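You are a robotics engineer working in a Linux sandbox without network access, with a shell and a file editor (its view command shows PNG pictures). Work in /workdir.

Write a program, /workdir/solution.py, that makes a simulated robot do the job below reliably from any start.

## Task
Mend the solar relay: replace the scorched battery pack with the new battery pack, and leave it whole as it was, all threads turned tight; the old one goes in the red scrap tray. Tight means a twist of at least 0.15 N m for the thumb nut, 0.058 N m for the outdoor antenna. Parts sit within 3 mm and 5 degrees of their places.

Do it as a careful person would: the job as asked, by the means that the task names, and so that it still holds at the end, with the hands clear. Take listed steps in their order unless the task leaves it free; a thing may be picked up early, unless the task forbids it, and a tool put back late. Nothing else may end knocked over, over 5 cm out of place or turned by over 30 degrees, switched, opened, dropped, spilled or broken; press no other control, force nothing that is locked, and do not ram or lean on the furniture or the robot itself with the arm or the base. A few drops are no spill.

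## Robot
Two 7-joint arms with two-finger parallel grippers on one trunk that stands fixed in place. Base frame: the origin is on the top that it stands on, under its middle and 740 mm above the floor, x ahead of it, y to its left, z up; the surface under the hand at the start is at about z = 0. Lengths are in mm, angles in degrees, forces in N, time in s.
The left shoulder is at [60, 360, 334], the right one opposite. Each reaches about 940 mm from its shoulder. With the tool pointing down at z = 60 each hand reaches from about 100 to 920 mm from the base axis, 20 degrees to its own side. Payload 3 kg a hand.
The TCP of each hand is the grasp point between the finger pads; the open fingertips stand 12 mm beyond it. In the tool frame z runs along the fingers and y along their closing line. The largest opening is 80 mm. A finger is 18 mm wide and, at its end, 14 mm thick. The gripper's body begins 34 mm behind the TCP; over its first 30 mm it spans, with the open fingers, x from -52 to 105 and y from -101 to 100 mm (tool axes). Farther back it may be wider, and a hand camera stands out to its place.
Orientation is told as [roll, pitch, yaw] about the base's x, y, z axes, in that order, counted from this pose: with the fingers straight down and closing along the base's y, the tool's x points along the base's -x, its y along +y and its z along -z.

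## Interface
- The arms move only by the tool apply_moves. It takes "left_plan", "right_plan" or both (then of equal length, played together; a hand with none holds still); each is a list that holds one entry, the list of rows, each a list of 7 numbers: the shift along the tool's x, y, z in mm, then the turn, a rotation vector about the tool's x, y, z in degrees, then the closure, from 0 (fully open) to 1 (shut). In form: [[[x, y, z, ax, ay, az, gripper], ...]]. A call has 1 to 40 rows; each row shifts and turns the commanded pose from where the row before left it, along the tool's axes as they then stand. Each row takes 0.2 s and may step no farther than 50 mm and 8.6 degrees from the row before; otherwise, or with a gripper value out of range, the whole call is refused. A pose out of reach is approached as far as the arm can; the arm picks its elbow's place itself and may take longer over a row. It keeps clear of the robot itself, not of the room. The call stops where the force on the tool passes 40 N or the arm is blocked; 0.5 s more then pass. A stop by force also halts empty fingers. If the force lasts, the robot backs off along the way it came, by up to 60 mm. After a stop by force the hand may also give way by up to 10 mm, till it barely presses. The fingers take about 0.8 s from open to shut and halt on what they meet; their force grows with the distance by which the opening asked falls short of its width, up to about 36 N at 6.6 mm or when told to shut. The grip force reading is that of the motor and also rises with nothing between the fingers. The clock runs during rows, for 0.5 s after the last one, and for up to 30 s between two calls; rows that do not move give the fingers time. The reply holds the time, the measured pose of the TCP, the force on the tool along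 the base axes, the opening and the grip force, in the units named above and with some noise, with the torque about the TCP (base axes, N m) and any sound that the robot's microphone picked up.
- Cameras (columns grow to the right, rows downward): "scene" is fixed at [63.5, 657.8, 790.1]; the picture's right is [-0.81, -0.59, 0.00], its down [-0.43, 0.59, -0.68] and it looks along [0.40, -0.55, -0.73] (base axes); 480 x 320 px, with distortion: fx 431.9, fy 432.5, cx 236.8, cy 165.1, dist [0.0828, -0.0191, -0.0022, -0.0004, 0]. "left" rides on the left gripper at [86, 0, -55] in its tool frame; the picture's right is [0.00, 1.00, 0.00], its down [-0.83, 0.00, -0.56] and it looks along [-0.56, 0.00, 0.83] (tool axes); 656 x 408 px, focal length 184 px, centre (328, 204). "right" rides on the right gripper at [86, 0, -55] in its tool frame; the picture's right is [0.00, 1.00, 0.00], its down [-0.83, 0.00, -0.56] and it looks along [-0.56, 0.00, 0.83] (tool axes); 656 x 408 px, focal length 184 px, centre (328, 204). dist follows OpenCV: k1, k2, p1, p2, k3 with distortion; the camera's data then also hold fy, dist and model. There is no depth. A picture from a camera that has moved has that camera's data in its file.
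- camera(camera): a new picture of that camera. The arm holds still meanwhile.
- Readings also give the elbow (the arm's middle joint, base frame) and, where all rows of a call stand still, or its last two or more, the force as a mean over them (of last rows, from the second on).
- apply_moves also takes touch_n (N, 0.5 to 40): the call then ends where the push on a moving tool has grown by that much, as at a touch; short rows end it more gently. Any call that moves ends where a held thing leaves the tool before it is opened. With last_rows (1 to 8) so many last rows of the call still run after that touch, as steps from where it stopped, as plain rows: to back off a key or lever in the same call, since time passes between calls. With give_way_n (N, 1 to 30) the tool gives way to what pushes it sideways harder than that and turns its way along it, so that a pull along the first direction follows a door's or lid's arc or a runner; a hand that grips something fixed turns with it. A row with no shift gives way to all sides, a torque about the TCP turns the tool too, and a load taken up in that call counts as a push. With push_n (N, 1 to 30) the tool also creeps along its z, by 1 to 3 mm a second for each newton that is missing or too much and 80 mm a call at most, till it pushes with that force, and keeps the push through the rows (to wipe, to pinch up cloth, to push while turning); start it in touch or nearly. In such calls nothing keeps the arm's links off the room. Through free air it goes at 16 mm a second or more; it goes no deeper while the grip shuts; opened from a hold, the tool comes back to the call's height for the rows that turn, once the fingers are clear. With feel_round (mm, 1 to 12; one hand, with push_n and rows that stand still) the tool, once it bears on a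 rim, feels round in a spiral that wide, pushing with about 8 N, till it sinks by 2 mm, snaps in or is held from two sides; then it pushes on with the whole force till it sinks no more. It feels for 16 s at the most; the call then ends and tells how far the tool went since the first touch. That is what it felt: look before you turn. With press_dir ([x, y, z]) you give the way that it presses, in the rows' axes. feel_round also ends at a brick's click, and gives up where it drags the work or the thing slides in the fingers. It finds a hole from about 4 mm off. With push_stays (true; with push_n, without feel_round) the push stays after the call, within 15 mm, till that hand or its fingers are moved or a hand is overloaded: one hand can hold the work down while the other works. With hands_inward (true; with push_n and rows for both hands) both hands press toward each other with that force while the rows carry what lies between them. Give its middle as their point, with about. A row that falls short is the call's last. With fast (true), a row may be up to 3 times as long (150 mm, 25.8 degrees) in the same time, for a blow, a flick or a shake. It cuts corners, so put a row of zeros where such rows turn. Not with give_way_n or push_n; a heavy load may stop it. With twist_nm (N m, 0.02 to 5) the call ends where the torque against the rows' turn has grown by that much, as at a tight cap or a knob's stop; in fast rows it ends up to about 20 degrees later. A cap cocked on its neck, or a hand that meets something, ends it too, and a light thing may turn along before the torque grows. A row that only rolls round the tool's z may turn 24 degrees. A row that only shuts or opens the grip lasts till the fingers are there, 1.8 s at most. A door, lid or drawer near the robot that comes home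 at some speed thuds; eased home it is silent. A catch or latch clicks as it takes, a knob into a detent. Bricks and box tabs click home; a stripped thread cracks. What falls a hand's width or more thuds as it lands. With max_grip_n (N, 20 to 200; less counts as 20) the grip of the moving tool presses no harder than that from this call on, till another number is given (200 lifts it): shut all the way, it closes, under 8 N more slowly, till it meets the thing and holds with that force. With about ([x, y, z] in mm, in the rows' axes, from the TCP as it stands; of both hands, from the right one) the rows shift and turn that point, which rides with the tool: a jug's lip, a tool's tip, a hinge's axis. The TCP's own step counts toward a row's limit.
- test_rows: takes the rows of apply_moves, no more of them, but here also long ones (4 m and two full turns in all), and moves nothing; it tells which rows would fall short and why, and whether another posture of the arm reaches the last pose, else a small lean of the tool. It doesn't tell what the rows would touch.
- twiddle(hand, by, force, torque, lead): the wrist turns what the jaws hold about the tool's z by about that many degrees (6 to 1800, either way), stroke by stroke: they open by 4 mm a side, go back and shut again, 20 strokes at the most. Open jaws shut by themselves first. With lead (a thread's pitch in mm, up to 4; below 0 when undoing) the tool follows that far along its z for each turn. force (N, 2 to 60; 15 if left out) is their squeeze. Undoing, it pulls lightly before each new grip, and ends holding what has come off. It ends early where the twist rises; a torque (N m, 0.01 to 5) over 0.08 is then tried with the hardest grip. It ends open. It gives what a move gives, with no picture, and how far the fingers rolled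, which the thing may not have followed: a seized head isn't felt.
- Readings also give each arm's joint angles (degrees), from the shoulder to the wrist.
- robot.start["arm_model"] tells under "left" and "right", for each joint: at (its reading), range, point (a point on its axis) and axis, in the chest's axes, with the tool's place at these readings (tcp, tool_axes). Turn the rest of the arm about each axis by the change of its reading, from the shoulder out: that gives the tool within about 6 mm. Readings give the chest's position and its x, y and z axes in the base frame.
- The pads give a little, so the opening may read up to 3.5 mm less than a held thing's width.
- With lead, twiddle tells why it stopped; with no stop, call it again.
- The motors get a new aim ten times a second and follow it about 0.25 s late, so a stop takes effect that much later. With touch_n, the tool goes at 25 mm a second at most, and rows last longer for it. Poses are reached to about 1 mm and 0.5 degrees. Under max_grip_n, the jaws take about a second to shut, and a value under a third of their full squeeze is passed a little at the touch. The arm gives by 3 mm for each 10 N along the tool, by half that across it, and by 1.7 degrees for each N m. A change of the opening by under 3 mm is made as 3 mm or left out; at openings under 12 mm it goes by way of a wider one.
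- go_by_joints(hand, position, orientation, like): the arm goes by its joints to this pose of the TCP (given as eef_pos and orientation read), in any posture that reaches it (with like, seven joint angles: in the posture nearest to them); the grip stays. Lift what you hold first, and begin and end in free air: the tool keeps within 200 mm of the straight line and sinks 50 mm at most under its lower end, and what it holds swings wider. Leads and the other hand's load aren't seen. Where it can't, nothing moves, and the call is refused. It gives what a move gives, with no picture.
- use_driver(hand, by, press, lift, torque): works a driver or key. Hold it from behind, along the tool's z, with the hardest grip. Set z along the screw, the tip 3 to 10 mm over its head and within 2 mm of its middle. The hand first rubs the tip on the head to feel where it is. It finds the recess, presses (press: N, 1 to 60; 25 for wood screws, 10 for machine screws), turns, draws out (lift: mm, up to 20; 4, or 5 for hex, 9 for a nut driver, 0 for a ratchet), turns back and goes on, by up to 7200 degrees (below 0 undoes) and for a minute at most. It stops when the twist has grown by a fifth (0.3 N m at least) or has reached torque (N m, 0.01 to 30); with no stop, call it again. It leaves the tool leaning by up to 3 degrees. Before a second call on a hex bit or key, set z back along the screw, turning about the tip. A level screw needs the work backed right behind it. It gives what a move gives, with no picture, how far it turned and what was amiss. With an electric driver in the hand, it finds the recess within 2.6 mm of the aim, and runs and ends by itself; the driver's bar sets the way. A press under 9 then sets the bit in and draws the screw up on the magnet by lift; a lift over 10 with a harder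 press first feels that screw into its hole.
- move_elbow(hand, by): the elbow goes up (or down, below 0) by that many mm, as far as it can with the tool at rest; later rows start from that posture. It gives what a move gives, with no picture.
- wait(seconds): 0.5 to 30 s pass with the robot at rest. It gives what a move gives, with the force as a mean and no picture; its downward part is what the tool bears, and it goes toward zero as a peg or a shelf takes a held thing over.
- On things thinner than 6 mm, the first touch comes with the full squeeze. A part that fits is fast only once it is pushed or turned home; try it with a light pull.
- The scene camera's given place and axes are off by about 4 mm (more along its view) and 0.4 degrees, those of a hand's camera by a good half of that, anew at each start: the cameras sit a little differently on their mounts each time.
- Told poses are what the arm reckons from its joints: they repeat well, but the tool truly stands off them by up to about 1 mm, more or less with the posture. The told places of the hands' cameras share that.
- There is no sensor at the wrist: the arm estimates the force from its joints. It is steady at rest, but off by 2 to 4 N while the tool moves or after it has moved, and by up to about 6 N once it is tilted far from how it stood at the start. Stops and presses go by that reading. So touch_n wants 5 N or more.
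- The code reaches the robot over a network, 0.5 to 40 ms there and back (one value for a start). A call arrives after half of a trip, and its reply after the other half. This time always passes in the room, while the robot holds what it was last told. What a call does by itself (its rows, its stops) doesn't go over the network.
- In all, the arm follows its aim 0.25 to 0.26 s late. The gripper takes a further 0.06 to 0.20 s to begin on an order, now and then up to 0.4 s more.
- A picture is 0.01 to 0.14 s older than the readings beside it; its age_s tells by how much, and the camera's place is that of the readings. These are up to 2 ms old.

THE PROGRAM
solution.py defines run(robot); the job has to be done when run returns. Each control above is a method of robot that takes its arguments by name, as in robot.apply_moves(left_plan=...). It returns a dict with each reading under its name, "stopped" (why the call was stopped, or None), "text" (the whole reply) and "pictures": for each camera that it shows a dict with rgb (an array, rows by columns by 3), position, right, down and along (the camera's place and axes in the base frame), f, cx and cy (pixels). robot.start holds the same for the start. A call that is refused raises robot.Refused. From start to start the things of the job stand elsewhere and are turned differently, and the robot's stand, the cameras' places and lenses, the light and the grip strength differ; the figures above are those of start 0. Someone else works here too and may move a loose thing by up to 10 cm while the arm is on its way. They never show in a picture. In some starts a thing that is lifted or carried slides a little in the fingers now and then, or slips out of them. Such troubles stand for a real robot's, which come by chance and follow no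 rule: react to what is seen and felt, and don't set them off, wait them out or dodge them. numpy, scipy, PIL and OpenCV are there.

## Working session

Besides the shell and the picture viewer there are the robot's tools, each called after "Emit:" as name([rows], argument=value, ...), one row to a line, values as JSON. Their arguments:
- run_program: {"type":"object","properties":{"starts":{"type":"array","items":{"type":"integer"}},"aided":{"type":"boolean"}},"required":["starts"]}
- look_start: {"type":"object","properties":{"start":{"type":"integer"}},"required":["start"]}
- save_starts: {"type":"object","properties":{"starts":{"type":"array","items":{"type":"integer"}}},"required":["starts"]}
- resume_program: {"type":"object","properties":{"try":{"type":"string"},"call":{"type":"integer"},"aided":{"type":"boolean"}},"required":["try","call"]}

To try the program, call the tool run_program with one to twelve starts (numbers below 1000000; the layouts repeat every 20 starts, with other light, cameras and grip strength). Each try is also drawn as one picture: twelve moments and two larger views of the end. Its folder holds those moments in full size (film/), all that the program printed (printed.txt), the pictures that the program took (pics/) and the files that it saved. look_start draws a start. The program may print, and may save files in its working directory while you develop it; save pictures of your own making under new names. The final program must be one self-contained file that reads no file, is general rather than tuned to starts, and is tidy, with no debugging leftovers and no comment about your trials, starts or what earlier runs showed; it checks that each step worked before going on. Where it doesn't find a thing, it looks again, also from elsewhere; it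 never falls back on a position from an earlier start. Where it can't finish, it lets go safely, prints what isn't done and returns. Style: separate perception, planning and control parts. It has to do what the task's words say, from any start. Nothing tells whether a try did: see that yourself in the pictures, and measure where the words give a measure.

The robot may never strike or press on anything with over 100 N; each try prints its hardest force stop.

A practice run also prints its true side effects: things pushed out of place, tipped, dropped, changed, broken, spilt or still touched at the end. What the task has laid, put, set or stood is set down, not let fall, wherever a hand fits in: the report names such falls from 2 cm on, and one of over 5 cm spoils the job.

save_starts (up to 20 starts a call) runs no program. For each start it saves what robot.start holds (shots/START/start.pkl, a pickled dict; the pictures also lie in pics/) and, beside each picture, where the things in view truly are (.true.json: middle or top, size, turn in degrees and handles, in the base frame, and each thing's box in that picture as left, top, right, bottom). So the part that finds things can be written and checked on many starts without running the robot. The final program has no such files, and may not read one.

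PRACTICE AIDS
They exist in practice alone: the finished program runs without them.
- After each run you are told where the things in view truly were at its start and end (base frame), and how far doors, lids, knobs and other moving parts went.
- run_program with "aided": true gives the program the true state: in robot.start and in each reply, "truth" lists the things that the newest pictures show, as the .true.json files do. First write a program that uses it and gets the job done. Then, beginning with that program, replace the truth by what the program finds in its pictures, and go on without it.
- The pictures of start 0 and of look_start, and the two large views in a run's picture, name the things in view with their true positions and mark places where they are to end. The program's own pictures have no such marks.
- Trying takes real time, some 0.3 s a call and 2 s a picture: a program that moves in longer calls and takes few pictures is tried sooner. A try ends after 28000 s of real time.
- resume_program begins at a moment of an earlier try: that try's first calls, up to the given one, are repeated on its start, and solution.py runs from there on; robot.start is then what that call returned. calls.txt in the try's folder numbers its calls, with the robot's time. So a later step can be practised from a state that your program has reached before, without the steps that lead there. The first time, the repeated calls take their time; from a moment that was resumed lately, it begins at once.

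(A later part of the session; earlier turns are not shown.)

```bash
cd /workdir && cat src/20_vision.py src/22_search.py src/24_table.py
```

```text
# =============================================================================
# Perception
# =============================================================================

WOOD_RGB = np.array([0.61, 0.50, 0.35], np.float32)


def band(value, low, high, soft):
    """1 between low and high, fading to 0 over `soft` on either side."""
    return np.clip(np.minimum(value - low, high - value) / soft + 1, 0, 1)


def balance(rgb):
    """Remove colour cast and exposure, with the table's wood as the reference."""
    image = rgb.astype(np.float32) / 255
    hue, sat, val = cv2.split(cv2.cvtColor(image, cv2.COLOR_RGB2HSV))
    wood = (hue > 24) & (hue < 48) & (sat > 0.33) & (sat < 0.68) & (val > 0.25)
    if wood.mean() < 0.02:
        return image
    return image * (WOOD_RGB / np.median(image[wood], axis=0))


def classify(image):
    """How well each pixel fits each colour class, from 0 to 1."""
    hue, sat, val = cv2.split(cv2.cvtColor(image, cv2.COLOR_RGB2HSV))
    warm = wrap(hue)
    chroma = sat * val
    fit = np.zeros((HAND + 1, *hue.shape), np.float32)
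    fit[WOOD] = band(warm, 29, 42, 5) * band(sat, 0.33, 0.55, 0.1) * band(val, 0.33, 9, 0.12)
    fit[GREY] = band(sat, -1, 0.17, 0.12) * band(val, 0.3, 9, 0.12)
    fit[DARK] = band(val, -1, 0.22, 0.12) * band(chroma, -1, 0.06, 0.05)
    fit[BLUE] = band(hue, 210, 235, 12) * band(sat, 0.5, 9, 0.2) * band(chroma, 0.11, 9, 0.06)
    fit[NAVY] = band(hue, 205, 260, 25) * band(chroma, 0.05, 0.22, 0.04) * band(val, -1, 0.45, 0.15)
    fit[RED] = band(warm, -15, 6, 7) * band(sat, 0.42, 9, 0.17)
    fit[ORANGE] = band(warm, 14, 25, 5) * band(sat, 0.62, 9, 0.1)
    fit[BROWN] = band(warm, 15, 36, 8) * band(sat, 0.2, 0.55, 0.1) * band(val, -1, 0.4, 0.1)
    fit[YELLOW] = band(warm, 36, 55, 8) * band(sat, 0.5, 9, 0.25)
    return fit


class View:
    """One picture of a hand camera, with the hand that blocks part of it."""

    def __init__(self, picture, mount, tcp, opening):
        self.image = balance(picture["rgb"])
        self.fit = classify(self.image)
        axes = Rotation.from_matrix(np.column_stack([picture["right"], picture["down"], picture["along"]]))
        self.hand = Thing("hand", hand_model(opening), Pose(axes.as_matrix() @ CAMERA_IN_TOOL.R.T, tcp))
        self.told = self.hand.pose @ CAMERA_IN_TOOL
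        self.focal = picture["f"]
        self.middle = np.array([picture["cx"], picture["cy"]]) - 0.5
        self.size = np.array(self.image.shape[1::-1])
        self.mount = mount

    @property
    def camera(self):
        return self.told @ self.mount.error

    def project(self, points):
        local = self.camera.inverse() @ points
        depth = np.maximum(local[..., 2:], 1.0)
        return local[..., :2] / depth * self.focal + self.middle

    def rays(self, pixels):
        return unit(np.c_[(pixels - self.middle) / self.focal, np.ones(len(pixels))] @ self.camera.R.T)

    def contains(self, pixels, margin=0):
        return ((pixels >= margin) & (pixels <= self.size - 1 - margin)).all(-1)

    def fit_at(self, colours, pixels):
        index = np.clip(np.rint(pixels), 0, self.size - 1).astype(int)
        return self.fit[colours, index[..., 1], index[..., 0]]

    def cast(self, pixels, things):
        """What should show at these pixels: distance, colour class and index of the thing."""
        origin, rays = self.camera.t, self.rays(pixels)
        distance, colour, owner = np.full(len(rays), np.inf), np.full(len(rays), WOOD), np.full(len(rays), -1)
        for index, thing in enumerate([*things, self.hand]):
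            start, local = thing.pose.inverse() @ origin, rays @ thing.pose.R
            for solid in thing.model.solids:
                to_centre = solid.centre - start
                near = np.flatnonzero(to_centre @ to_centre - (local @ to_centre) ** 2 < solid.radius ** 2)
                if not len(near):
                    continue
                reach, face = solid.hit(start, local[near])
                first = reach < distance[near]
                seen = near[first]
                distance[seen], owner[seen] = reach[first], index
                colour[seen] = solid.colour_at(start + local[seen] * reach[first, None], face[first] == 1)
        return distance, colour, owner


class Mount:
    """How a camera truly sits, relative to the place that is told for it."""

    def __init__(self):
        self.error, self.known = Pose(), False

    def vector(self):
        return np.r_[self.error.t, Rotation.from_matrix(self.error.R).as_rotvec(degrees=True)]


def outline(view, things, others):
    """Points where `things` should show a change of colour, with their direction in the picture."""
    parts = []
    for thing in things:
        model = thing.model
        towards = thing.pose.inverse() @ view.camera.t - model.points
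        rim = (towards * model.left).sum(1) * (towards * model.right).sum(1) < 0
        parts.append(np.c_[thing.pose @ model.points[rim], model.tangents[rim] @ thing.pose.R.T])
    points, tangents = np.hsplit(np.vstack(parts), 2)
    pixels = view.project(points)
    along = unit(view.project(points + 0.1 * tangents) - pixels)
    normals = np.c_[along[:, 1], -along[:, 0]]
    keep = view.contains(pixels, 4)
    points, pixels, normals = points[keep], pixels[keep], normals[keep]
    sides = np.vstack([pixels - 0.6 * normals, pixels + 0.6 * normals])
    distance, colour, _ = [a.reshape(2, -1) for a in view.cast(sides, [*things, *others])]
    own = np.linalg.norm(points - view.camera.t, axis=1)
    keep = (distance.min(0) > own * 0.975 - 1) & (colour[0] != colour[1]) & (colour.max(0) != HAND)
    return points[keep], pixels[keep], normals[keep], colour[:, keep]


def trace(view, pixels, normals, colours, reach):
    """Find each expected change of colour along its normal: offset in pixels and confidence."""
    steps = np.arange(-reach - 2.5, reach + 2.75, 0.5)
    line = (pixels[:, None] + steps[:, None] * normals[:, None]).astype(np.float32)
    aside = 0.8 * np.c_[-normals[:, 1], normals[:, 0]].astype(np.float32)[:, None]
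    profile = sum(cv2.remap(view.image, line + k * aside, None, cv2.INTER_LINEAR, borderMode=cv2.BORDER_REPLICATE)
                  for k in (-1, 0, 1)) / 3
    change = profile[:, 6:-4] - profile[:, 4:-6]
    grey = change.mean(2, keepdims=True)
    strength = np.sqrt((grey ** 2).sum(2) + 3 * ((change - grey) ** 2).sum(2))
    lead = view.fit_at(colours[0][:, None], line) - view.fit_at(colours[1][:, None], line)
    right_way = np.clip(lead[:, 2:-8] - lead[:, 8:-2], 0, 1)
    offsets = steps[5:-5]
    peak = np.zeros(strength.shape, bool)
    peak[:, 1:-1] = (strength[:, 1:-1] >= strength[:, :-2]) & (strength[:, 1:-1] > strength[:, 2:])
    merit = peak * right_way * np.minimum(strength / 0.08, 1) * strength ** 0.25
    best = np.clip((merit * np.exp(-0.5 * (offsets / reach) ** 2)).argmax(1), 1, len(offsets) - 2)
    row = np.arange(len(best))
    before, here, after = (strength[row, best + k] for k in (-1, 0, 1))
    shift = np.clip(0.5 * (before - after) / np.minimum(before - 2 * here + after, -1e-6), -0.5, 0.5)
    confidence = (peak * right_way * np.minimum(strength / 0.08, 1))[row, best]
    return offsets[best] + 0.5 * shift, confidence


def sensitivity(view, points, normals, pivot):
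    """Pixels along the normals per mm and degree of the thing (base axes) and of the mount."""
    camera = view.camera
    local = camera.inverse() @ points
    slope = np.c_[normals, -(normals * local[:, :2]).sum(1) / local[:, 2]] * (view.focal / local[:, 2:])
    world = slope @ camera.R.T
    return np.c_[world, np.radians(np.cross(points - pivot, world)), -slope, -np.radians(np.cross(local, slope))]


class Fit:
    """The outcome of fitting: the move that lays the things on the picture, and how well."""

    def __init__(self, things, move, edges, count, area):
        self.move, self.edges, self.count, self.area = move, edges, count, area
        self.things = [thing.at(move @ thing.pose) for thing in things]
        self.pose = self.things[0].pose
        self.quality = edges * area * min(1.0, count / 12)


RESTING = (30, 30, 0.02, 0.02, 0.02, 30)
LOOSE = (30, 30, 3, 2, 2, 30)
FREE = (30, 30, 10, 8, 8, 30)
IN_HAND = (4, 0.6, 4, 1, 4, 1.5)
MOUNT_SPREAD = np.array([2.5, 2.5, 3.5, 0.2, 0.2, 0.2])


def fit_pose(things, views, others=(), spread=RESTING, axes=None, reaches=(7, 4, 2.5, 2), calibrate=False):
    """Move `things` as one body till their outlines lie on the pictures' edges.

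    spread: how far the body may be from its pose along and about `axes` (base axes if None).
    calibrate: fit the camera's mount too, which takes views from several sides.
    """
    axes = np.eye(3) if axes is None else axes
    frame = np.kron(np.eye(2), axes)
    firm = np.r_[1 / np.square(spread), 1 / MOUNT_SPREAD ** 2 if calibrate else np.full(6, 1e12)]
    pivot, state, move = things[0].centre, np.zeros(12), Pose()
    mount = views[0].mount
    if calibrate:
        state[6:] = mount.vector()
    edges = count = 0
    for reach in reaches:
        rows, offsets, trust = [], [], []
        for view in views:
            points, pixels, normals, colours = outline(view, [t.at(move @ t.pose) for t in things], others)
            if len(points):
                offset, confidence = trace(view, pixels, normals, colours, reach)
                rows.append(sensitivity(view, points, normals, move @ pivot))
                offsets.append(offset)
                trust.append(confidence)
        if not rows:
            return Fit(things, move, 0, 0, 0)
        rows, offsets, trust = np.vstack(rows), np.concatenate(offsets), np.concatenate(trust)
        rows[:, :6] = rows[:, :6] @ frame
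        count = len(offsets)
        noise = 0.3 * math.sqrt(max(1.0, count / (30 * len(views))))
        step = np.zeros(12)
        for scale in np.geomspace(reach, max(0.5, reach / 5), 6):
            weight = trust / (1 + ((offsets - rows @ step) / scale) ** 2) ** 2 / noise ** 2
            step = np.linalg.solve(rows.T * weight @ rows + np.diag(firm), rows.T @ (weight * offsets) - firm * state)
        state += step
        R = turn(axes @ state[3:6])
        move = Pose(R, pivot + axes @ state[:3] - R @ pivot)
        if calibrate:
            mount.error = Pose(turn(state[9:]), state[6:9])
        edges = np.mean((np.abs(offsets - rows @ step) < 0.9) & (trust > 0.25))
    return Fit(things, move, edges, count, agreement([t.at(move @ t.pose) for t in things], views, others))


def fit_mount(things, views, others):
    return fit_pose(things, views, others, reaches=(9, 7, 5, 4, 3, 2, 2), calibrate=True)


def agreement(things, views, others=()):
    """How well the pictures show the colours that `things` should have, from 0 to 1."""
    total, count = np.zeros(HAND + 1), np.zeros(HAND + 1)
    corners = np.vstack([t.pose @ t.model.corners for t in things])
    for view in views:
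        frame = np.clip(view.project(corners), 0, view.size - 1)
        low, high = frame.min(0), frame.max(0)
        step = max(1.0, math.sqrt(np.prod(high - low) / 2500))
        pixels = np.mgrid[low[0]:high[0]:step, low[1]:high[1]:step].reshape(2, -1).T
        _, colour, owner = view.cast(pixels, [*things, *others])
        mine = (owner >= 0) & (owner < len(things)) & (colour < ANY)
        np.add.at(total, colour[mine], view.fit_at(colour[mine], pixels[mine]))
        np.add.at(count, colour[mine], 1)
    weight = np.sqrt(count)
    return float((total / np.maximum(count, 1)) @ weight / weight.sum()) if count.any() else 0.0


CAMERA_IN_TOOL = Pose(turn([0, -34.23, 0]) @ turn([0, 0, 90]), (85.7, 0, -54.2))


def hand_model(opening):
    """What the gripper hides from its own camera, a little oversize, in the tool frame."""
    solids = [box(HAND, 58, 220, -90, -32, traced=False)]
    for side in (1, -1):
        def cut(z, inner, outer):
            return rect(21, outer - inner, z, 0, side * (opening / 2 + (inner + outer) / 2))
        solids += [Solid(HAND, cut(-10, -1.5, 20), cut(13.5, -1.5, 16), traced=False),
                   Solid(HAND, cut(-26, 14, 38), cut(-8, 2, 20), traced=False),
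                   Solid(HAND, cut(-36, 8, 42), cut(-22, 8, 36), traced=False)]
    return Model(solids)


def resting(model, R):
    """The pose in which a model, turned by R, lies on the table with its middle over the origin."""
    corners = model.corners @ R.T
    middle = R @ model.centre
    return Pose(R, (-middle[0], -middle[1], -corners[:, 2].min()))


def probes(things):
    """Sample points for a quick test of a pose: places, normals, colour classes and weights.

    Points with a negative weight lie just outside the outline, where the main colour has to end.
    """
    random = np.random.default_rng(0)
    points, normals, colours = [], [], []
    solids = [(thing.pose, solid) for thing in things for solid in thing.model.solids]
    areas = [[np.linalg.norm(np.cross(f, np.roll(f, -1, 0)).sum(0)) for f in s.faces] for _, s in solids]
    density = 1500 / sum(map(sum, areas))
    for (pose, solid), sizes in zip(solids, areas):
        for index, (face, normal) in enumerate(zip(solid.faces, solid.normals @ pose.R.T)):
            if normal[2] > -0.3:
                n = random.poisson(sizes[index] * density * (0.4 + max(0, normal[2])))
                local = random.dirichlet(np.full(len(face), 1.5 / len(face)), n) @ face
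                local += 0.1 * (face.mean(0) - local)
                points.append(pose @ local)
                normals.append(np.tile(normal, (n, 1)))
                colours.append(solid.colour_at(local, np.full(n, index == 1)))
    points, normals, colours = np.vstack(points), np.vstack(normals), np.concatenate(colours)
    bare = colours < ANY
    for pose, solid in solids:
        bare &= ((pose.inverse() @ (points + 2 * normals)) @ solid.normals.T > solid.offsets).any(1)
    chosen, weights = [], []
    for colour in np.unique(colours[bare]):
        own = random.permutation(np.flatnonzero(bare & (colours == colour)))
        chosen += list(own[:24])
        weights += [len(own) ** 0.3 / len(own[:24])] * len(own[:24])
    body = things[0].pose @ things[0].model.corners
    angles = np.arange(12) * np.pi / 6
    outward = np.c_[np.cos(angles), np.sin(angles), np.zeros(12)]
    planes = ConvexHull(body[:, :2]).equations
    slope = outward[:, :2] @ planes[:, :2].T
    reach = np.where(slope > 1e-6, -planes[:, 2] / np.maximum(slope, 1e-6), np.inf).min(1)
    foot = outward * (reach + 4 + 0.06 * things[0].model.radius)[:, None]
    return (np.vstack([points[chosen], foot, foot + (0, 0, body[:, 2].max())]),
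            np.vstack([normals[chosen], outward, -outward]),
            np.r_[colours[chosen], np.full(24, things[0].model.colour)], np.r_[weights, np.full(24, -1.0)])


def usable_pixels(view, others, colour):
    """Mask of the pixels that show neither the hand nor a known thing that could be mistaken."""
    columns, rows = view.size // 4
    pixels = np.mgrid[:rows, :columns][::-1].reshape(2, -1).T * 4 + 1.5
    _, colours, owner = view.cast(pixels, others)
    printed = [i for i, thing in enumerate(others) if thing.model is LEAFLET]
    hidden = (colours == HAND) | (colours == colour) | np.isin(owner, printed)
    mask = cv2.erode((~hidden).reshape(rows, columns).astype(np.uint8), np.ones((2, 2), np.uint8))
    return cv2.resize(mask, tuple(int(n) for n in view.size), interpolation=cv2.INTER_NEAREST) > 0


def look_up(view, layer, points):
    """Values of a per-pixel layer where these points show; 0 outside the picture."""
    pixels = view.project(points)
    index = np.clip(np.rint(pixels), 0, view.size - 1).astype(int)
    return layer[index[..., 1], index[..., 0]] * view.contains(pixels)


def quick_scores(probe, places, yaw, views, masks):
    """How well the sample points match the pictures at each place, for one yaw."""
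    points, normals, colours, weights = probe
    R = turn([0, 0, yaw]).T
    points, normals = (places[:, None] + points @ R).astype(np.float32), normals @ R
    total, seen = np.zeros(len(places)), np.zeros(len(places))
    for view, mask in zip(views, masks):
        facing = ((view.camera.t - points) * normals).sum(-1) > 0
        valid = facing & look_up(view, mask, points)
        match = view.fit_at(colours, view.project(points)) * valid
        inner, outer = np.maximum(weights, 0), np.maximum(-weights, 0)
        share = (valid @ inner) / np.maximum(facing @ inner, 1e-6)
        score = match @ inner / np.maximum(valid @ inner, 1e-6) - 0.6 * (match @ outer) / np.maximum(valid @ outer, 1)
        total += score * share ** 2
        seen += share ** 2
    return total / (seen + 0.3)


def search(things, views, others, middle, span, ways=None, floor=None, tries=5):
    """Look for `things`, one rigid body, up to `span` from a place. Returns the fits, the best first.

    ways: poses in which it may lie, if not as now. floor: gives the height of what it would lie on.
    """
    model = things[0].model
    step = max(3.5, model.radius / 10)
    grid = np.mgrid[-span:span:step, -span:span:step].reshape(2, -1).T + middle[:2]
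    grid = np.c_[grid, floor(grid) if floor else np.zeros(len(grid))]
    masks = [usable_pixels(view, others, model.colour) for view in views]
    blurred = [cv2.blur(view.fit[model.colour] * mask, (5, 5)) for view, mask in zip(views, masks)]
    guesses = []
    ways = ways or [Pose.flat(0, 0, things[0].pose.t[2])]
    for lying in ways:
        body = [t.at(lying @ things[0].pose.inverse() @ t.pose) for t in things]
        probe = probes(body)
        main = probe[0][(probe[2] == model.colour) & (probe[3] > 0)]
        spots = grid[:, None] + (main[:8] - main.mean(0)) * 0.3 + main.mean(0)
        hits = sum(look_up(view, layer, spots).mean(1) for view, layer in zip(views, blurred))
        chances = sum(look_up(view, mask, spots).mean(1) for view, mask in zip(views, masks))
        likely = np.argsort(-hits / (chances + 0.3))[:1200]
        places = grid[likely[(hits / (chances + 0.3))[likely] > 0.12]]
        if not len(places):
            continue
        period = model.period if abs(lying.R[2, 2]) > 0.9 else 360
        yaws = np.arange(0, max(period, 1), 10)
        scores = np.array([quick_scores(probe, places, yaw, views, masks) for yaw in yaws])
        for _ in range(tries):
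            i, j = np.unravel_index(scores.argmax(), scores.shape)
            close = places[j] + np.mgrid[-2:3, -2:3, :1].reshape(3, -1).T * step / 3
            fine = {yaw: quick_scores(probe, close, yaw, views, masks) for yaw in yaws[i] + np.arange(-6, 7, 3)}
            yaw = max(fine, key=lambda y: fine[y].max())
            place = Pose.flat(*close[fine[yaw].argmax()], yaw)
            guesses.append((fine[yaw].max(), [t.at(place @ t.pose) for t in body]))
            near = np.linalg.norm(places - places[j], axis=1) < 0.6 * model.radius
            scores[np.ix_(np.abs(wrap(yaws - yaws[i], period or 360)) < 45, near)] = -1
    guesses.sort(key=lambda guess: -guess[0])
    fits = [fit_pose(body, views, others, reaches=(6, 4, 3, 2))
            for score, body in guesses[:tries + len(ways)] if score > 0.6 * guesses[0][0] > 0]
    return sorted(fits, key=lambda fit: -fit.quality)


CELL = 4.0
CORNER = np.array([-100.0, -700.0])
CELLS = np.mgrid[:250, :375].transpose(1, 2, 0) * CELL + CORNER


def cell_values(raster, points):
    index = np.clip(np.rint((points[..., :2] - CORNER) / CELL), 0, np.array(raster.shape) - 1).astype(int)
    return raster[index[..., 0], index[..., 1]]


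def bare_wood(views):
    """Raster of the table top: true where some picture shows bare wood."""
    points = np.dstack([CELLS, np.zeros(CELLS.shape[:2])])
    seen = [look_up(view, cv2.blur(view.fit[WOOD], (3, 3)) * usable_pixels(view, [], HAND), points) for view in views]
    wood = (np.max(seen, axis=0) > 0.5).astype(np.uint8)
    return cv2.morphologyEx(wood, cv2.MORPH_OPEN, np.ones((3, 3), np.uint8)) > 0


def find_leaflet(wood, views):
    """The standing leaflet hides a strip of wood, with bare wood before it and at both ends."""
    along = np.linspace(-200, 200, 21)
    hidden = np.array([(x, y, 0) for x in along for y in (-90, -70, -40)])
    before = np.array([(x, -103, 0) for x in along])
    beside = np.array([(x, y, 0) for x in (-220, 220) for y in (-100, -90, -75)])
    places = CELLS[110:230:2, 50:300:2].reshape(-1, 2)
    best, pose = 0.0, None
    for yaw in range(-130, -49, 2):
        share = [cell_values(wood, places[:, None] + (Pose.flat(0, 0, 0, yaw) @ points)[:, :2]).mean(1)
                 for points in (hidden, before, beside)]
        score = (1 - share[0]) ** 2 * share[1] * (0.2 + 0.8 * share[2])
        if score.max() > best:
            best, pose = score.max(), Pose.flat(*places[score.argmax()], 0, yaw)
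    if best < 0.35:
        return None
    return fit_pose([Thing("leaflet", LEAFLET, pose)], views, reaches=(12, 8, 5, 3)).things[0]
```

```bash
cd /workdir && cat src/26_scene.py src/30_planning.py
```

```text
FOUND = 0.3


class Scene:
    """What is believed to be where; pictures keep it up to date."""

    def __init__(self):
        self.wood = self.leaflet = None
        self.base, self.tray = Thing("relay", BASE, Pose()), Thing("tray", TRAY, Pose())
        self.parts = relay_parts()
        self.old_pack, self.new_pack = self.parts[-2:]
        self.new_pack.where = "table"
        self.place_relay(Pose())

    def relay(self):
        """The base with the parts on it, the one that shows most first."""
        fitted = [part for part in self.parts if part.where == "relay"]
        return sorted([self.base, *fitted], key=lambda thing: thing.model is not COVER)

    def things(self, *without):
        everything = [self.leaflet, self.tray, self.base, *[part for part in self.parts if part.where]]
        return [thing for thing in everything if thing not in without]

    def place_relay(self, pose):
        self.base.pose = Pose.flat(*pose.t[:2], 0, pose.yaw)
        for part in self.parts:
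            if part.where == "relay":
                part.pose = self.base.pose @ part.slot

    def update(self, body, fit):
        """Take over the place and yaw that a fit gives a resting body."""
        thing, period = body[0], body[0].model.period
        if self.base in body:
            self.place_relay(fit.things[body.index(self.base)].pose)
        else:
            turned = wrap(fit.pose.yaw - thing.pose.yaw, period) if period else 0
            thing.pose = Pose.flat(*fit.pose.t[:2], thing.pose.t[2], thing.pose.yaw + turned)

    def survey(self, views):
        """Find everything in pictures of the whole table. False if something is missing."""
        self.wood = bare_wood(views)
        self.leaflet = find_leaflet(self.wood, views)
        if self.leaflet is None:
            return False
        relay, mount, middle = self.relay(), views[0].mount, np.array([400, 50])
        trials = []
        for fit in search(relay, views, [self.leaflet], middle, 520):
            mount.error = Pose()
            trials.append((fit_mount(fit.things, views, [self.leaflet]), mount.error))
        fit, mount.error = max(trials, key=lambda trial: trial[0].quality, default=(None, Pose()))
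        log("survey", [round(float(f.quality), 2) for f, _ in trials], mount.vector())  # DEV
        if fit is None or fit.quality < FOUND:
            return False
        self.update(relay, fit)
        self.leaflet = fit_pose([self.leaflet], views, relay).things[0]
        known = [self.leaflet, *relay]
        for thing in (self.tray, self.new_pack):
            fits = search([thing], views, known, middle, 520)
            log("survey", thing.name, [round(float(f.quality), 2) for f in fits])  # DEV
            if not fits or fits[0].quality < FOUND:
                return False
            self.update([thing], fits[0])
            known.append(thing)
        return True

    def calibrate(self, views):
        """Fit a camera's mount and the relay's pose together."""
        relay = self.relay()
        fit = fit_mount(relay, views, self.things(*relay))
        log("calibrate", fit.quality, views[0].mount.vector())  # DEV
        views[0].mount.known = fit.quality > 0.55
        if views[0].mount.known:
            self.update(relay, fit)
        return views[0].mount.known

    def follow(self, thing, view, span=130):
        """Bring a resting thing's pose up to date, searching if it has been moved. False if it isn't seen."""
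        body = self.relay() if thing in self.relay() else [thing]
        others = self.things(*body)
        fit = fit_pose(body, [view], others)
        if thing is self.new_pack and len(body) == 1:
            other_way = fit_pose([thing.at(fit.pose @ Pose.flat(0, 0, 0, 180))], [view], others)
            log("  other way", other_way.quality)  # DEV
            fit = max(fit, other_way, key=lambda f: f.quality)
        if fit.quality < 0.5 and span:
            log("  weak", thing.name, fit.quality)  # DEV
            fit = max([fit, *search(body, [view], others, body[0].pose.t, span)], key=lambda f: f.quality)
        report("follow", body[0].name, fit, body[0])  # DEV
        if fit.quality < FOUND:
            return False
        self.update(body, fit)
        return True

    def follow_held(self, part, view):
        """Measure how a part sits in the fingers. False if it isn't seen there."""
        others, axes = self.things(part), view.hand.pose.R
        fit = fit_pose([part], [view], others, IN_HAND, axes)
        if fit.quality < 0.55:
            log("  weak held", part.name, fit.quality)  # DEV
            starts = [part.at(part.pose.shifted(*axes @ (x, 0, z))) for x in (-6, 0, 6) for z in (0, 5, 10)]
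            fit = max([fit, *[fit_pose([start], [view], others, IN_HAND, axes) for start in starts]],
                      key=lambda f: f.quality)
        report("held", part.name, fit, part)  # DEV
        if fit.quality < FOUND:
            return False
        part.pose = fit.pose
        return True

    def is_seated(self, part, view):
        fit = fit_pose([part], [view], self.things(part), LOOSE)
        report("seated", part.name, fit, part)  # DEV
        turned = abs(fit.move.yaw) if part.model.period else 0
        return (fit.quality > FOUND and np.linalg.norm(fit.pose.t - part.pose.t) < 2.5
                and max(turned, fit.pose.tilt) < 4)

    def relay_is_flat(self, view):
        relay = self.relay()
        fit = fit_pose(relay, [view], self.things(*relay), LOOSE)
        report("flat", relay[0].name, fit, relay[0])  # DEV
        return fit.quality > FOUND and fit.pose.tilt < 1.5 and fit.pose.t[2] - relay[0].pose.t[2] < 2


# =============================================================================
# Planning
# =============================================================================
# A stance is a pose of the tool as (x, y, z, yaw, lean about its x, lean about its y).
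# Its yaw is not wrapped: it tells how far the wrist is wound.

DOWN = np.diag([-1.0, 1.0, -1.0])


def upright(x, y, z, yaw):
    return np.array([x, y, z, yaw, 0.0, 0.0])


def changed(stance, z=None, yaw=None):
    return np.r_[stance[:2], stance[2] if z is None else z, stance[3] if yaw is None else yaw, stance[4:]]


def tool_pose(stance):
    return Pose(turn([0, 0, stance[3]]) @ DOWN @ turn([stance[4], stance[5], 0]), stance[:3])


def stance_of(pose, near_yaw):
    down = -pose.R[2]
    axis = np.cross(down, (0, 0, 1))
    lean = unit(axis) * math.degrees(math.atan2(np.linalg.norm(axis), down[2]))
    yaw = Pose(pose.R @ turn(lean).T @ DOWN).yaw
    return np.r_[pose.t, near_yaw + wrap(yaw - near_yaw), lean[:2]]


def between(start, goal, step):
    """Stances from start to goal, close enough for one row each."""
    gap = np.asarray(goal) - start
    n = max(1, math.ceil(np.linalg.norm(gap[:3]) / step), math.ceil(np.linalg.norm(gap[3:]) / 8.2))
    return list(np.linspace(start, goal, n + 1)[1:])


class Reach:
    """Where one arm works well with the tool pointing down."""

    NEAR, FAR, CAMERA_NEAR = 285, 788, 228
    WRIST = (-190, 100)

    def __init__(self, side):
        self.sign = 1 if side == "left" else -1
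        self.shoulder = np.array([60.0, 360.0 * self.sign])
        self.rest = upright(280, 670 * self.sign, 380, 50 * self.sign)

    def distance(self, place):
        return np.linalg.norm(np.asarray(place)[..., :2] - self.shoulder, axis=-1)

    def bearing(self, place):
        way = np.asarray(place)[..., :2] - self.shoulder
        return np.degrees(np.arctan2(way[..., 1], way[..., 0]))

    def place_at(self, distance, bearing):
        return self.shoulder + distance * np.array([math.cos(math.radians(bearing)), math.sin(math.radians(bearing))])

    def yaw_at(self, place, wrist):
        return self.bearing(place) + self.sign * wrist

    def wrist(self, stance):
        return self.sign * (stance[3] - self.bearing(stance))

    def stance_for(self, tool):
        """The stance for a pose of the tool, with the wrist wound to lie nearest to the middle of its range."""
        return stance_of(tool, self.yaw_at(tool.t, sum(self.WRIST) / 2))

    def allows(self, stance):
        return (self.NEAR <= self.distance(stance) <= self.FAR and self.WRIST[0] <= self.wrist(stance) <= self.WRIST[1]
                and self.distance(tool_pose(stance) @ (113, 0, -50)) >= self.CAMERA_NEAR)

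    def nearest(self, place, margin=90):
        """The place nearest to the given one where the wrist may turn all round."""
        return self.place_at(np.clip(self.distance(place), self.NEAR + margin, self.FAR - margin), self.bearing(place))


def slab(x0, x1, y0, y1, z):
    x, y = np.meshgrid(*[np.linspace(a, b, math.ceil(abs(b - a) / 9) + 1) for a, b in ((x0, x1), (y0, y1))])
    return np.c_[x.ravel(), y.ravel(), np.full(x.size, z)]


def hand_points(opening):
    """Points on the underside of gripper, camera and fingers, in the tool frame."""
    slabs = [slab(-26, 26, -101, 101, -34), slab(-33, 33, -101, 101, -48),
             slab(-53, -26, -17, 17, -44), slab(26, 114, -35, 35, -46)]
    for side in (1, -1):
        slabs += [slab(-9, 9, side * opening / 2, side * (opening / 2 + outer), z)
                  for outer, z in ((14, 12), (21, -6), (40, -20))]
    return np.vstack(slabs)


def footprint(model):
    """Points that cover a model's underside."""
    low, high = model.corners.min(0), model.corners.max(0)
    return slab(low[0], high[0], low[1], high[1], low[2])


FIXTURES = [Thing("robot", Model([rod(ANY, [(radius, 0), (radius, 900)], traced=False)]), Pose.flat(x, y))
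            for x, y, radius in ((0, 0, 55), (60, 360, 85), (60, -360, 85))]


class Heights:
    """How high the things stand over each cell of the table, a little oversize."""

    def __init__(self, things):
        self.raster = np.zeros(CELLS.shape[:2], np.float32)
        for thing in [*things, *FIXTURES]:
            self._add(thing)
        self.raster[(CELLS[..., 1] < -520) | (CELLS[..., 0] > 800)] = 320

    def _add(self, thing):
        near = np.linalg.norm(CELLS - thing.centre[:2], axis=-1) < thing.model.radius + CELL
        sky = np.r_[thing.centre[:2], 1e5]
        rays = unit(np.c_[CELLS[near], np.zeros(near.sum())] - sky)
        reach = np.min([solid.hit(thing.pose.inverse() @ sky, rays @ thing.pose.R)[0]
                        for solid in thing.model.solids], axis=0)
        layer = np.zeros_like(self.raster)
        layer[near] = np.maximum(sky[2] + reach * rays[:, 2] + 3, 0)
        layer = cv2.dilate(layer, np.ones((3, 3), np.uint8), iterations=1 + (thing.model is LEAFLET))
        self.raster = np.maximum(self.raster, layer)

    def slack(self, stance, points):
        """By how much points that ride with the tool clear what is under them."""
        points = tool_pose(stance) @ points
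        return float((points[:, 2] - cell_values(self.raster, points)).min())


def route(reach, start, goal, heights, points, margin, floor):
    """Stances from start to goal that swing round the shoulder, no higher than needed and no lower than floor."""
    ends = np.array([[reach.distance(s), reach.bearing(s), *s[2:]] for s in (start, goal)])
    length = np.linalg.norm(goal[:2] - start[:2])
    n = max(1, math.ceil(length / 32), math.ceil(np.linalg.norm(goal[3:] - start[3:]) / 8.1))
    path = [np.r_[reach.place_at(*row[:2]), row[2:]] for row in np.linspace(*ends, 3 * n + 1)]
    need = np.array([stance[2] - heights.slack(stance, points) + margin for stance in path])
    need = np.array([need[max(0, i - 4):i + 5].max() for i in range(0, len(need), 3)])
    need = np.minimum(np.maximum.accumulate(need), np.maximum.accumulate(need[::-1])[::-1])
    gone = np.arange(n + 1) * 25
    z = np.max([need, np.full(n + 1, floor), start[2] - gone, goal[2] - gone[::-1]], axis=0)
    corners = [start, *[changed(stance, z=height) for stance, height in zip(path[::3], z)], goal]
    return [stance for a, b in zip(corners, corners[1:]) if np.abs(b - a).max() > 0.01 for stance in between(a, b, 45)]


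class Move:
    """A way to take a part from where it is to a pose."""

    def __init__(self, reach, pick, target, goal):
        self.reach, self.pick, self.target, self.goal = reach, pick, target, goal


class Planner:
    """Chooses grips and places for one part in the scene as it stands."""

    def __init__(self, scene, part):
        self.scene, self.part = scene, part
        self.everything = Heights(scene.things(part))
        self.round_relay = Heights(scene.things(part, *scene.relay()))
        self.points = {where: hand_points(part.opening_at(where)) for where in ("relay", "table", "tray")}
        self.spots = None

    def stance(self, reach, tool, where):
        """The stance for a pose of the tool at the part, or None if it is out of reach or not clear."""
        stance = reach.stance_for(tool)
        heights = self.round_relay if where == "relay" else self.everything
        return stance if reach.allows(stance) and heights.slack(stance, self.points[where]) > 0 else None

    def variants(self, pose, where):
        """The poses of a round part that are as good as this one."""
        if self.part.model.period:
            return [pose]
        return [pose @ Pose.flat(0, 0, 0, yaw) for yaw in (self.part.yaws if where == "relay" else ALL_ROUND)]

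    def picks(self, reach, pose, where, shift=0):
        """Feasible grips on the part at a pose, as the stance and the part's pose in the tool frame."""
        yaws = self.part.yaws if self.part.model.period else [0]
        grips = [Pose.flat(shift, 0, self.part.height, yaw) @ Pose(DOWN) for yaw in yaws]
        options = [(self.stance(reach, variant @ grip, where), grip.inverse())
                   for variant in self.variants(pose, where) for grip in grips]
        return [option for option in options if option[0] is not None]

    def targets(self, goal):
        """Poses at which the part may end, the best first."""
        if goal == "relay":
            return [self.scene.base.pose @ self.part.slot]
        if goal == "tray":
            return [self.scene.tray.pose @ Pose.flat(x, 0, TRAY_FLOOR, yaw)
                    for x in (0, -22, 22) for yaw in (0, 180, 90, 270) if not (x and yaw % 180)]
        if self.spots is None:
            self.spots = self.free_spots()
        return self.spots

    def free_spots(self):
        """Poses on bare wood that leave room for the hand wherever it has yet to work."""
        scene, part = self.scene, self.part
        free = scene.wood & (self.everything.raster == 0)
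        room = cv2.distanceTransform(free.astype(np.uint8), cv2.DIST_L2, 5) * CELL
        tall = part.model.height > 40
        keep_off = [(scene.base.pose @ (*stud, 0), 140) for stud in STUDS] if tall else []
        keep_off += [(scene.tray.centre, 135)] if tall else []
        keep_off += [(other.centre, 140 if tall else other.opening / 2 + 40) for other in scene.parts
                     if other is not part and other.where == "table" and (other is scene.new_pack or not tall)]
        for place, radius in keep_off:
            room[np.linalg.norm(CELLS - place[:2], axis=-1) < radius - 15] = 0
        places = CELLS[::4, ::4][room[::4, ::4] > 15]
        spots = []
        for yaw in range(0, 360 if part.model.period else 1, 20):
            outline_ = (Pose.flat(0, 0, 0, yaw) @ footprint(part.model))[:, :2]
            least = cell_values(room, places[:, None] + outline_).min(1)
            cost = np.linalg.norm(places - scene.base.centre[:2], axis=1) + 3 * np.maximum(0, 42 - least)
            cost += 0.7 * abs(wrap(yaw - part.pose.yaw)) * bool(part.model.period)
            spots += [(c, *place, yaw) for c, place in zip(cost[least > 15], places[least > 15])]
        return [Pose.flat(x, y, 0, yaw) for _, x, y, yaw in sorted(spots)[:1500]]

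    def places(self, reach, held, target, goal):
        """Feasible stances that bring a part, held like this, to a target."""
        stances = [self.stance(reach, variant @ held.inverse(), goal) for variant in self.variants(target, goal)]
        return [stance for stance in stances if stance is not None]

    def direct(self, reach, pose, where, goal, start, accept=lambda target: True, shift=0):
        """One arm's way from a pose to the goal, or None."""
        def awkward(option):
            return abs(reach.wrist(option[0]) + 45) + 0.3 * abs(reach.wrist(option[0]) - reach.wrist(start))

        picks = sorted(self.picks(reach, pose, where, shift), key=awkward)
        for pick in picks if self.part.model.period else picks[:1]:
            for target in self.targets(goal):
                if (reach.NEAR < reach.distance(target.t) < reach.FAR and self.places(reach, pick[1], target, goal)
                        and accept(target)):
                    return Move(reach, pick, target, goal)
        return None

    def next_move(self, goal, main, helper, start):
        """The next move toward the goal: straight there, or to a spot from which that can be done."""
        def last_move(pose, where):
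            moves = (self.direct(reach, pose, where, goal, start) for reach in [main, helper][:1 + (goal == "tray")]
                     if reach is main or where != "relay")
            return next(filter(None, moves), None)

        def well_placed(target):
            return all(r.NEAR + 30 < r.distance(target.t) < r.FAR - 30 for r in (main, helper)) and last_move(target, "table")

        pose, where = self.part.pose, self.part.where
        move = last_move(pose, where)
        for shift in (0, 20, -20) if self.part.model in (OLD_PACK, NEW_PACK) and where != "relay" else (0,):
            for reach in [main, helper][:1 + (where != "relay")]:
                move = move or self.direct(reach, pose, where, "table", start, well_placed, shift)
        return move
```

```bash
cd /workdir && cat src/40_control.py src/50_job.py
```

```text
# =============================================================================
# Control
# =============================================================================

PITCH = 1.0


class Arm:
    """One arm. It keeps the commanded pose, to which the rows are relative."""

    def __init__(self, robot, side):
        self.robot, self.side, self.reply = robot, side, robot.start
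        self.reach, self.mount = Reach(side), Mount()
        self.opening = self.width
        self._take_measured(self.reach.yaw_at(self.read("eef_pos"), self.read("joint angles")[6]))

    def read(self, name):
        return self.reply[f"{self.side}_{name}"]

    @property
    def measured(self):
        R = Rotation.from_euler("xyz", self.read("orientation"), degrees=True).as_matrix()
        return Pose(R @ DOWN, self.read("eef_pos"))

    @property
    def width(self):
        return self.read("grip_width")

    def look(self):
        picture = self.robot.camera(camera=self.side)["pictures"][self.side]
        return View(picture, self.mount, self.measured.t, self.width)

    def _take_measured(self, near_yaw):
        self.commanded = self.measured
        self.stance = stance_of(self.commanded, near_yaw)

    def _row(self, stance):
        goal, R = tool_pose(stance), self.commanded.R
        shift = np.round(R.T @ (goal.t - self.commanded.t), 1)
        spin = np.round(Rotation.from_matrix(R.T @ goal.R).as_rotvec(degrees=True), 2)
        if abs(spin[2]) > 8.5:
            shift[:2] = spin[:2] = 0
        self.commanded, self.stance = self.commanded @ Pose(turn(spin), shift), np.array(stance, float)
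        return [*map(float, shift), *map(float, spin), float(np.clip(1 - self.opening / 80, 0, 1))]

    def _resume(self, stances):
        """After a stop, take up the commanded pose where the arm has got to."""
        if "row's line" in self.reply["stopped"]:
            way = unit(stances[-1][:3] - stances[0][:3])
            self.stance = np.r_[stances[0][:3] + way * ((self.measured.t - stances[0][:3]) @ way), stances[-1][3:]]
            self.commanded = tool_pose(self.stance)
        else:
            wound = self.reach.yaw_at(self.measured.t, self.read("joint angles")[6])
            self._take_measured(np.clip(wound, *sorted((stances[0][3], stances[-1][3]))))

    def play(self, stances, **guards):
        """Pass through the stances, one row each. True if a stop ended the move early."""
        for first in range(0, len(stances), 40):
            part = [self.stance, *stances[first:first + 40]]
            rows = [self._row(stance) for stance in part[1:]]
            self.reply = self.robot.apply_moves(**{f"{self.side}_plan": [rows]}, **guards)
            if self.reply["stopped"]:
                self._resume(part)
                if "left the tool" in self.reply["stopped"]:
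                    raise Lost()
                return True
        return False

    def travel(self, stances):
        """Follow a way through free air and come to rest at its end."""
        goal = stances[-1] if stances else self.stance
        if self.play([*stances, goal]) or np.linalg.norm(self.measured.t - goal[:3]) > 6:
            raise Trouble(f"the {self.side} arm cannot get where it should")

    def move(self, goal, step=40.0):
        self.travel(between(self.stance, goal, step))

    def rise(self, z, step=20.0):
        if z > self.stance[2]:
            self.move(changed(self.stance, z=z), step)

    def feel_down(self, legs, force):
        """Go down by legs of (height, step) till the push grows by `force`. True on a touch."""
        stances = [self.stance]
        for z, step in legs:
            if z < stances[-1][2]:
                stances += between(stances[-1], changed(self.stance, z=z), step)
        return self.play(stances[1:], touch_n=force)

    def grip(self, opening):
        self.opening = opening
        self.play([self.stance])

    def roll(self, angle, pitch=0.0, step=23.0, **guards):
        """Turn about the tool's axis, clockwise from above, sinking by `pitch` a turn. True if stopped."""
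        goal = changed(self.stance, z=self.stance[2] - pitch * angle / 360, yaw=self.stance[3] - angle)
        return self.play(list(np.linspace(self.stance, goal, math.ceil(abs(angle) / step) + 1)[1:]), **guards)

    def turn_about(self, axis, angle):
        """Screw the tool clockwise about an upright axis that need not be its own."""
        start, first = self.stance, Pose.flat(*axis[:2]).inverse() @ tool_pose(self.stance)
        self.play([stance_of(Pose.flat(*axis[:2], -PITCH * a / 360, -a) @ first, start[3] - a)
                   for a in np.linspace(0, angle, math.ceil(abs(angle) / 8) + 1)[1:]])

    def wind(self, angle, sweep, opening, **guards):
        """Turn a threaded part by regripped strokes between two yaws; it ends gripped. True if stopped."""
        first, last = sweep[::-1] if angle > 0 else sweep
        while abs(angle) > 1:
            if abs(last - self.stance[3]) < min(abs(angle), 40):
                self.grip(opening)
                self.roll(self.stance[3] - first)
            if self.opening:
                self.grip(0)
            stroke = math.copysign(min(abs(angle), abs(last - self.stance[3])), angle)
            if self.roll(stroke, PITCH, **guards):
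                return True
            angle -= stroke
        return False

    def twiddle(self, angle, torque):
        """Screw on gently. True if the twist has risen to the torque; the jaws end open."""
        self.reply = self.robot.twiddle(hand=self.side, by=angle, force=15, torque=torque, lead=PITCH)
        self._take_measured(self.stance[3])
        self.opening = self.width
        return "rose to the torque" in self.reply["text"]


# =============================================================================
# Job
# =============================================================================

LOOKOUTS = [[(400, -120, 340, -55), (400, 0, 340, 0), (400, 150, 340, 80), (330, 0, 340, 190)],
            [(460, 200, 330, 140), (300, 180, 330, 30), (330, -60, 330, -40), (480, -200, 330, 110)]]


class Retry(Exception):
    """The part is not where it was thought to be; its move has to be planned anew."""


class Job:
    def __init__(self, robot):
        self.arms = [Arm(robot, "left"), Arm(robot, "right")]
        self.arm = self.main = self.helper = None
        self.scene = Scene()
        self.load = self.held = None

    # ----- getting about -----

    def look(self):
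        if self.load:
            self.load.pose = self.arm.measured @ self.held
        view = self.arm.look()
        snapshot(self, view)  # DEV
        return view

    def go(self, goal, clearance=0.0):
        """Travel to a stance, or as far above it as the things under the hand demand."""
        arm, heights = self.arm, Heights(self.scene.things(self.load))
        points, floor = hand_points(max(arm.width, arm.opening)), min(130, max(arm.stance[2], goal[2]))
        if self.load:
            points, floor = np.vstack([points, self.held @ footprint(self.load.model)]), self.load.height + 28
        goal = changed(goal, z=goal[2] + max(0, clearance - heights.slack(goal, points)))
        arm.travel(route(arm.reach, arm.stance, goal, heights, points, 10, floor))

    def use(self, arm):
        """Let this arm work and the other rest."""
        if arm is not self.arm:
            self.go(self.arm.reach.rest)
            self.arm = arm
        if not arm.mount.known:
            self.calibrate()

    def survey(self):
        left, self.arm = self.arms
        for arm in self.arms:
            arm.rise(360, 40)
        left.move(left.reach.rest)
        views = []
        for lookouts in LOOKOUTS:
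            for lookout in lookouts:
                self.arm.move(upright(*lookout))
                views.append(self.look())
            if self.scene.survey(views):
                return
        raise Trouble("relay, new pack, tray and leaflet were not all found")

    def choose_arms(self):
        def drawback(arm):
            relay, *others = [arm.reach.distance(t.centre) for t in (self.scene.base, self.scene.new_pack, self.scene.tray)]
            return (max(0, 400 - relay, relay - 680) / 10 + abs(relay - 520) / 500
                    + sum(not arm.reach.NEAR + 15 < distance < arm.reach.FAR - 15 for distance in others))

        self.main, self.helper = sorted(self.arms, key=drawback)

    def calibrate(self):
        """Look at the relay from all sides to learn how the camera sits."""
        reach = self.arm.reach
        for _ in range(2):
            place, views = reach.nearest(self.scene.base.centre), []
            wrists = sorted((-180, -90, 0, 90), reverse=bool(reach.wrist(self.arm.stance) > -45))
            for wrist, z in zip(wrists, (300, 205, 300, 205)):
                self.go(upright(*place, z, reach.yaw_at(place, wrist)), 25)
                views.append(self.look())
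            if self.scene.calibrate(views):
                return
            self.arm.mount.error = Pose()
            self.scene.follow(self.scene.base, views[2])
        raise Trouble("the relay does not look as it should")

    def find(self, thing):
        """Look for a resting thing from higher up and from several sides."""
        reach = self.arm.reach
        place = reach.nearest(thing.centre)
        for wrist in sorted((-165, -45, 75), key=lambda w: abs(w - reach.wrist(self.arm.stance))):
            self.go(upright(*place, 220, reach.yaw_at(place, wrist)), 25)
            if self.scene.follow(thing, self.look(), 200):
                return
        raise Trouble(f"the {thing.name} is not to be found")

    def see(self, thing):
        """Take a picture and update a thing from it; if it has gone from its place, plan anew."""
        before, view = thing.pose, self.look()
        if not self.scene.follow(thing, view):
            self.find(thing)
            raise Retry()
        if np.linalg.norm(thing.pose.t - before.t) > 12 or abs(wrap(thing.pose.yaw - before.yaw)) > 12:
            raise Retry()
        return view

    # ----- taking -----

    def pick(self, part, move):
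        arm = self.arm
        stance, held = move.pick
        on_part = part.pose.inverse() @ tool_pose(stance)
        if part.where == "relay" and part.turns:
            stance = changed(stance, yaw=self.sweep(part, stance)[0])
            on_part = part.pose.inverse() @ tool_pose(stance)
        arm.opening = part.opening
        self.go(changed(stance, z=stance[2] + 45), 15)
        top = arm.stance[2]
        self.see(part)
        stance = stance_of(part.pose @ on_part, stance[3])
        arm.move(changed(stance, z=top))
        before = part.pose
        blocked = arm.feel_down([(stance[2], 5)], 7) and arm.measured.t[2] > stance[2] + 1.5
        if blocked or not self.scene.follow(part, self.look(), 0) or np.linalg.norm(part.pose.t - before.t) > 2.5:
            arm.rise(top)
            raise Retry()
        arm.grip(0)
        if abs(arm.width - part.width) > 2.5:
            arm.grip(part.opening)
            arm.rise(top)
            raise Retry()
        fitted = part.where == "relay"
        if fitted and part.turns:
            self.unscrew(part)
        self.load, self.held, part.where = part, held, "hand"
        if fitted:
            arm.rise(STUD_TOP + part.height + 12, 12)

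    def sweep(self, part, stance):
        """The widest span of yaws through which the hand can turn at a stance."""
        reach, planner = self.arm.reach, Planner(self.scene, part)
        runs = [[]]
        for yaw in sorted(reach.yaw_at(stance, wrist) for wrist in np.linspace(reach.WRIST[0] + 3, reach.WRIST[1] - 3, 30)):
            if planner.stance(reach, tool_pose(changed(stance, yaw=yaw)), "relay") is None:
                runs.append([])
            else:
                runs[-1].append(yaw)
        run_ = max(runs, key=len)
        if len(run_) < 7:
            raise Trouble(f"there is no room to turn the {part.name}")
        return run_[0], run_[-1]

    def unscrew(self, part):
        """Turn the gripped part off its thread, and see that the relay stays behind when it is raised."""
        arm, scene = self.arm, self.scene
        sweep = self.sweep(part, arm.stance)
        yaw = scene.base.pose.yaw
        arm.roll(-25, PITCH, 5)
        if not scene.follow(scene.base, self.look()) or abs(wrap(scene.base.pose.yaw - yaw)) > 12:
            raise Trouble(f"the relay turns along with the {part.name}")
        angle = 360 * part.turns * 1.03 + 130
        for _ in range(3):
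            arm.wind(-angle, sweep, part.opening)
            low = arm.stance
            arm.rise(low[2] + 6, 2)
            part.where = None
            flat = scene.relay_is_flat(self.look())
            part.where = "relay"
            if flat:
                return
            arm.move(low, 2)
            angle = 360
        raise Trouble(f"the {part.name} does not come off")

    # ----- putting -----

    def stance_at(self, part, target, goal):
        """The stance nearest to the present one that brings the held part to its target."""
        reach = self.arm.reach
        stances = Planner(self.scene, part).places(reach, self.held, target, goal)
        if not stances:
            raise Retry()
        wrist = reach.wrist(self.arm.stance)
        if goal == "relay" and part.turns:
            wrist = -45 + 60 * reach.sign
        return min(stances, key=lambda stance: abs(reach.wrist(stance) - wrist))

    def check_hold(self, view):
        if abs(self.arm.width - self.load.width) > 3 or not self.scene.follow_held(self.load, view):
            raise Lost()
        self.held = view.hand.pose.inverse() @ self.load.pose
        log("   in hand", self.held.t, stance_of(self.held.inverse(), 0)[3:])  # DEV

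    def let_go(self, part, pose, where):
        part.pose, part.where, self.load = pose, where, None
        self.arm.grip(part.opening_at(where))

    def lay(self, part, move):
        """Set the held part down on the table or in the tray."""
        arm, target = self.arm, move.target
        self.go(self.stance_at(part, target, move.goal), 25)
        top, view = arm.stance[2], self.look()
        self.check_hold(view)
        if move.goal == "tray":
            in_tray = self.scene.tray.pose.inverse() @ target
            if not self.scene.follow(self.scene.tray, view):
                raise Trouble("the tray is not where it was")
            target = self.scene.tray.pose @ in_tray
        stance = self.stance_at(part, target, move.goal)
        arm.move(changed(stance, z=top))
        touched = arm.feel_down([(stance[2] + 6, 5), (stance[2] - 6, 1.5)], 5)
        log("   touch", touched, arm.measured.t[2] - stance[2])  # DEV
        self.let_go(part, target, move.goal)
        arm.rise(target.t[2] + part.model.height + 35)
        self.see(part)

    def fit(self, part):
        """Put the held part into its slot in the relay."""
        arm, scene = self.arm, self.scene
        stance = self.stance_at(part, scene.base.pose @ part.slot, "relay")
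        over = STUD_TOP + 12 - part.slot.t[2]
        self.go(changed(stance, z=stance[2] + over))
        for _ in range(4):
            view = self.look()
            self.check_hold(view)
            if not scene.follow(scene.base, view):
                raise Trouble("the relay is not where it was")
            stance = self.stance_at(part, scene.base.pose @ part.slot, "relay")
            arm.move(changed(stance, z=stance[2] + over - 6))
            seat = stance[2] + part.turns * PITCH
            entry = stance[2] + over - 12
            if part.model is COVER:
                entry = stance[2] + 10
            legs = [(entry + 4, 5), (max(entry - 4, seat + 5), 2), (seat + 5, 5), (seat - 5, 1.5)]
            touched = arm.feel_down(legs, 5 if part.turns else 6)
            gap = arm.measured.t[2] - seat
            log("   touch", touched, gap, arm.measured.t - stance[:3])  # DEV
            if touched and gap < 2.2:
                break
            arm.rise(stance[2] + over, 8)
        else:
            raise Trouble(f"the {part.name} does not go in")
        if part is scene.new_pack:
            arm.feel_down([(arm.stance[2] - 8, 1)], 16)
        if part.turns:
            self.screw_on(part)
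        self.let_go(part, scene.base.pose @ part.slot, "relay")
        arm.rise(max(STUD_TOP, part.pose.t[2] + part.model.height) + 25, 12)
        view = self.look()
        if not (scene.follow(scene.base, view) and scene.is_seated(part, view)):
            log("NOT SEATED", part.name)  # DEV

    def screw_on(self, part):
        """Run the part down its thread by long strokes, and tighten it by feel."""
        arm, scene = self.arm, self.scene
        axis = (scene.base.pose @ part.slot).t
        arm.turn_about(axis, 80)
        self.let_go(part, scene.base.pose @ part.slot.shifted(z=part.turns * PITCH), None)
        scene.follow(scene.base, self.look(), 0)
        axis = (scene.base.pose @ part.slot).t
        arm.move(upright(*axis[:2], axis[2] + part.turns * PITCH + part.height, arm.stance[3]), 3)
        sweep = self.sweep(part, arm.stance)
        arm.wind(360 * (part.turns - 0.7) - 80, sweep, part.opening, twist_nm=0.22)
        arm.grip(part.opening)
        scene.follow(scene.base, self.look(), 0)
        axis = (scene.base.pose @ part.slot).t
        arm.roll(arm.stance[3] - np.mean(sweep))
        arm.move(upright(*axis[:2], axis[2] + PITCH + part.height, arm.stance[3]), 3)
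        if not any(arm.twiddle(900, part.torque) for _ in range(2)):
            raise Trouble(f"the {part.name} does not get tight")
        arm.grip(0)
        arm.roll(8, step=2)

    # ----- the repair -----

    def bring(self, part, goal):
        """Get a part to the relay, the tray or a free spot on the table."""
        log("=====", part.name, goal)  # DEV
        for _ in range(8):
            if part.where == goal:
                return
            move = Planner(self.scene, part).next_move(goal, self.main.reach, self.helper.reach, self.arm.stance)
            if move is None:
                raise Trouble(f"there is no way to move the {part.name}")
            self.use(self.main if move.reach is self.main.reach else self.helper)
            try:
                self.pick(part, move)
                if move.goal == "relay":
                    self.fit(part)
                else:
                    self.lay(part, move)
            except Retry:
                log("RETRY", part.name)  # DEV
                if self.load:
                    raise Trouble("no place for what is held")
            except Lost:
                log("LOST", part.name)  # DEV
                part.pose = self.arm.measured @ self.held
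                part.pose = Pose.flat(*part.pose.t[:2], 0, part.pose.yaw)
                self.load, part.where = None, "table"
                self.arm.grip(part.opening)
                self.arm.rise(200)
                self.find(part)
        if part.where != goal:
            raise Trouble(f"the {part.name} could not be moved")

    def mend(self):
        scene = self.scene
        self.survey()
        self.choose_arms()
        self.use(self.main)
        in_the_way = scene.parts[:-2]
        for part in in_the_way:
            self.bring(part, "table")
        self.bring(scene.old_pack, "tray")
        for part in [scene.new_pack, *reversed(in_the_way)]:
            self.bring(part, "relay")
        self.arm.rise(300, 40)
        self.look()


def run(robot):
    job = Job(robot)
    try:
        job.mend()
        print("The relay is mended.")
    except Trouble as trouble:
        print(f"Not done: {trouble}.")
        log("TROUBLE", str(trouble))  # DEV
```

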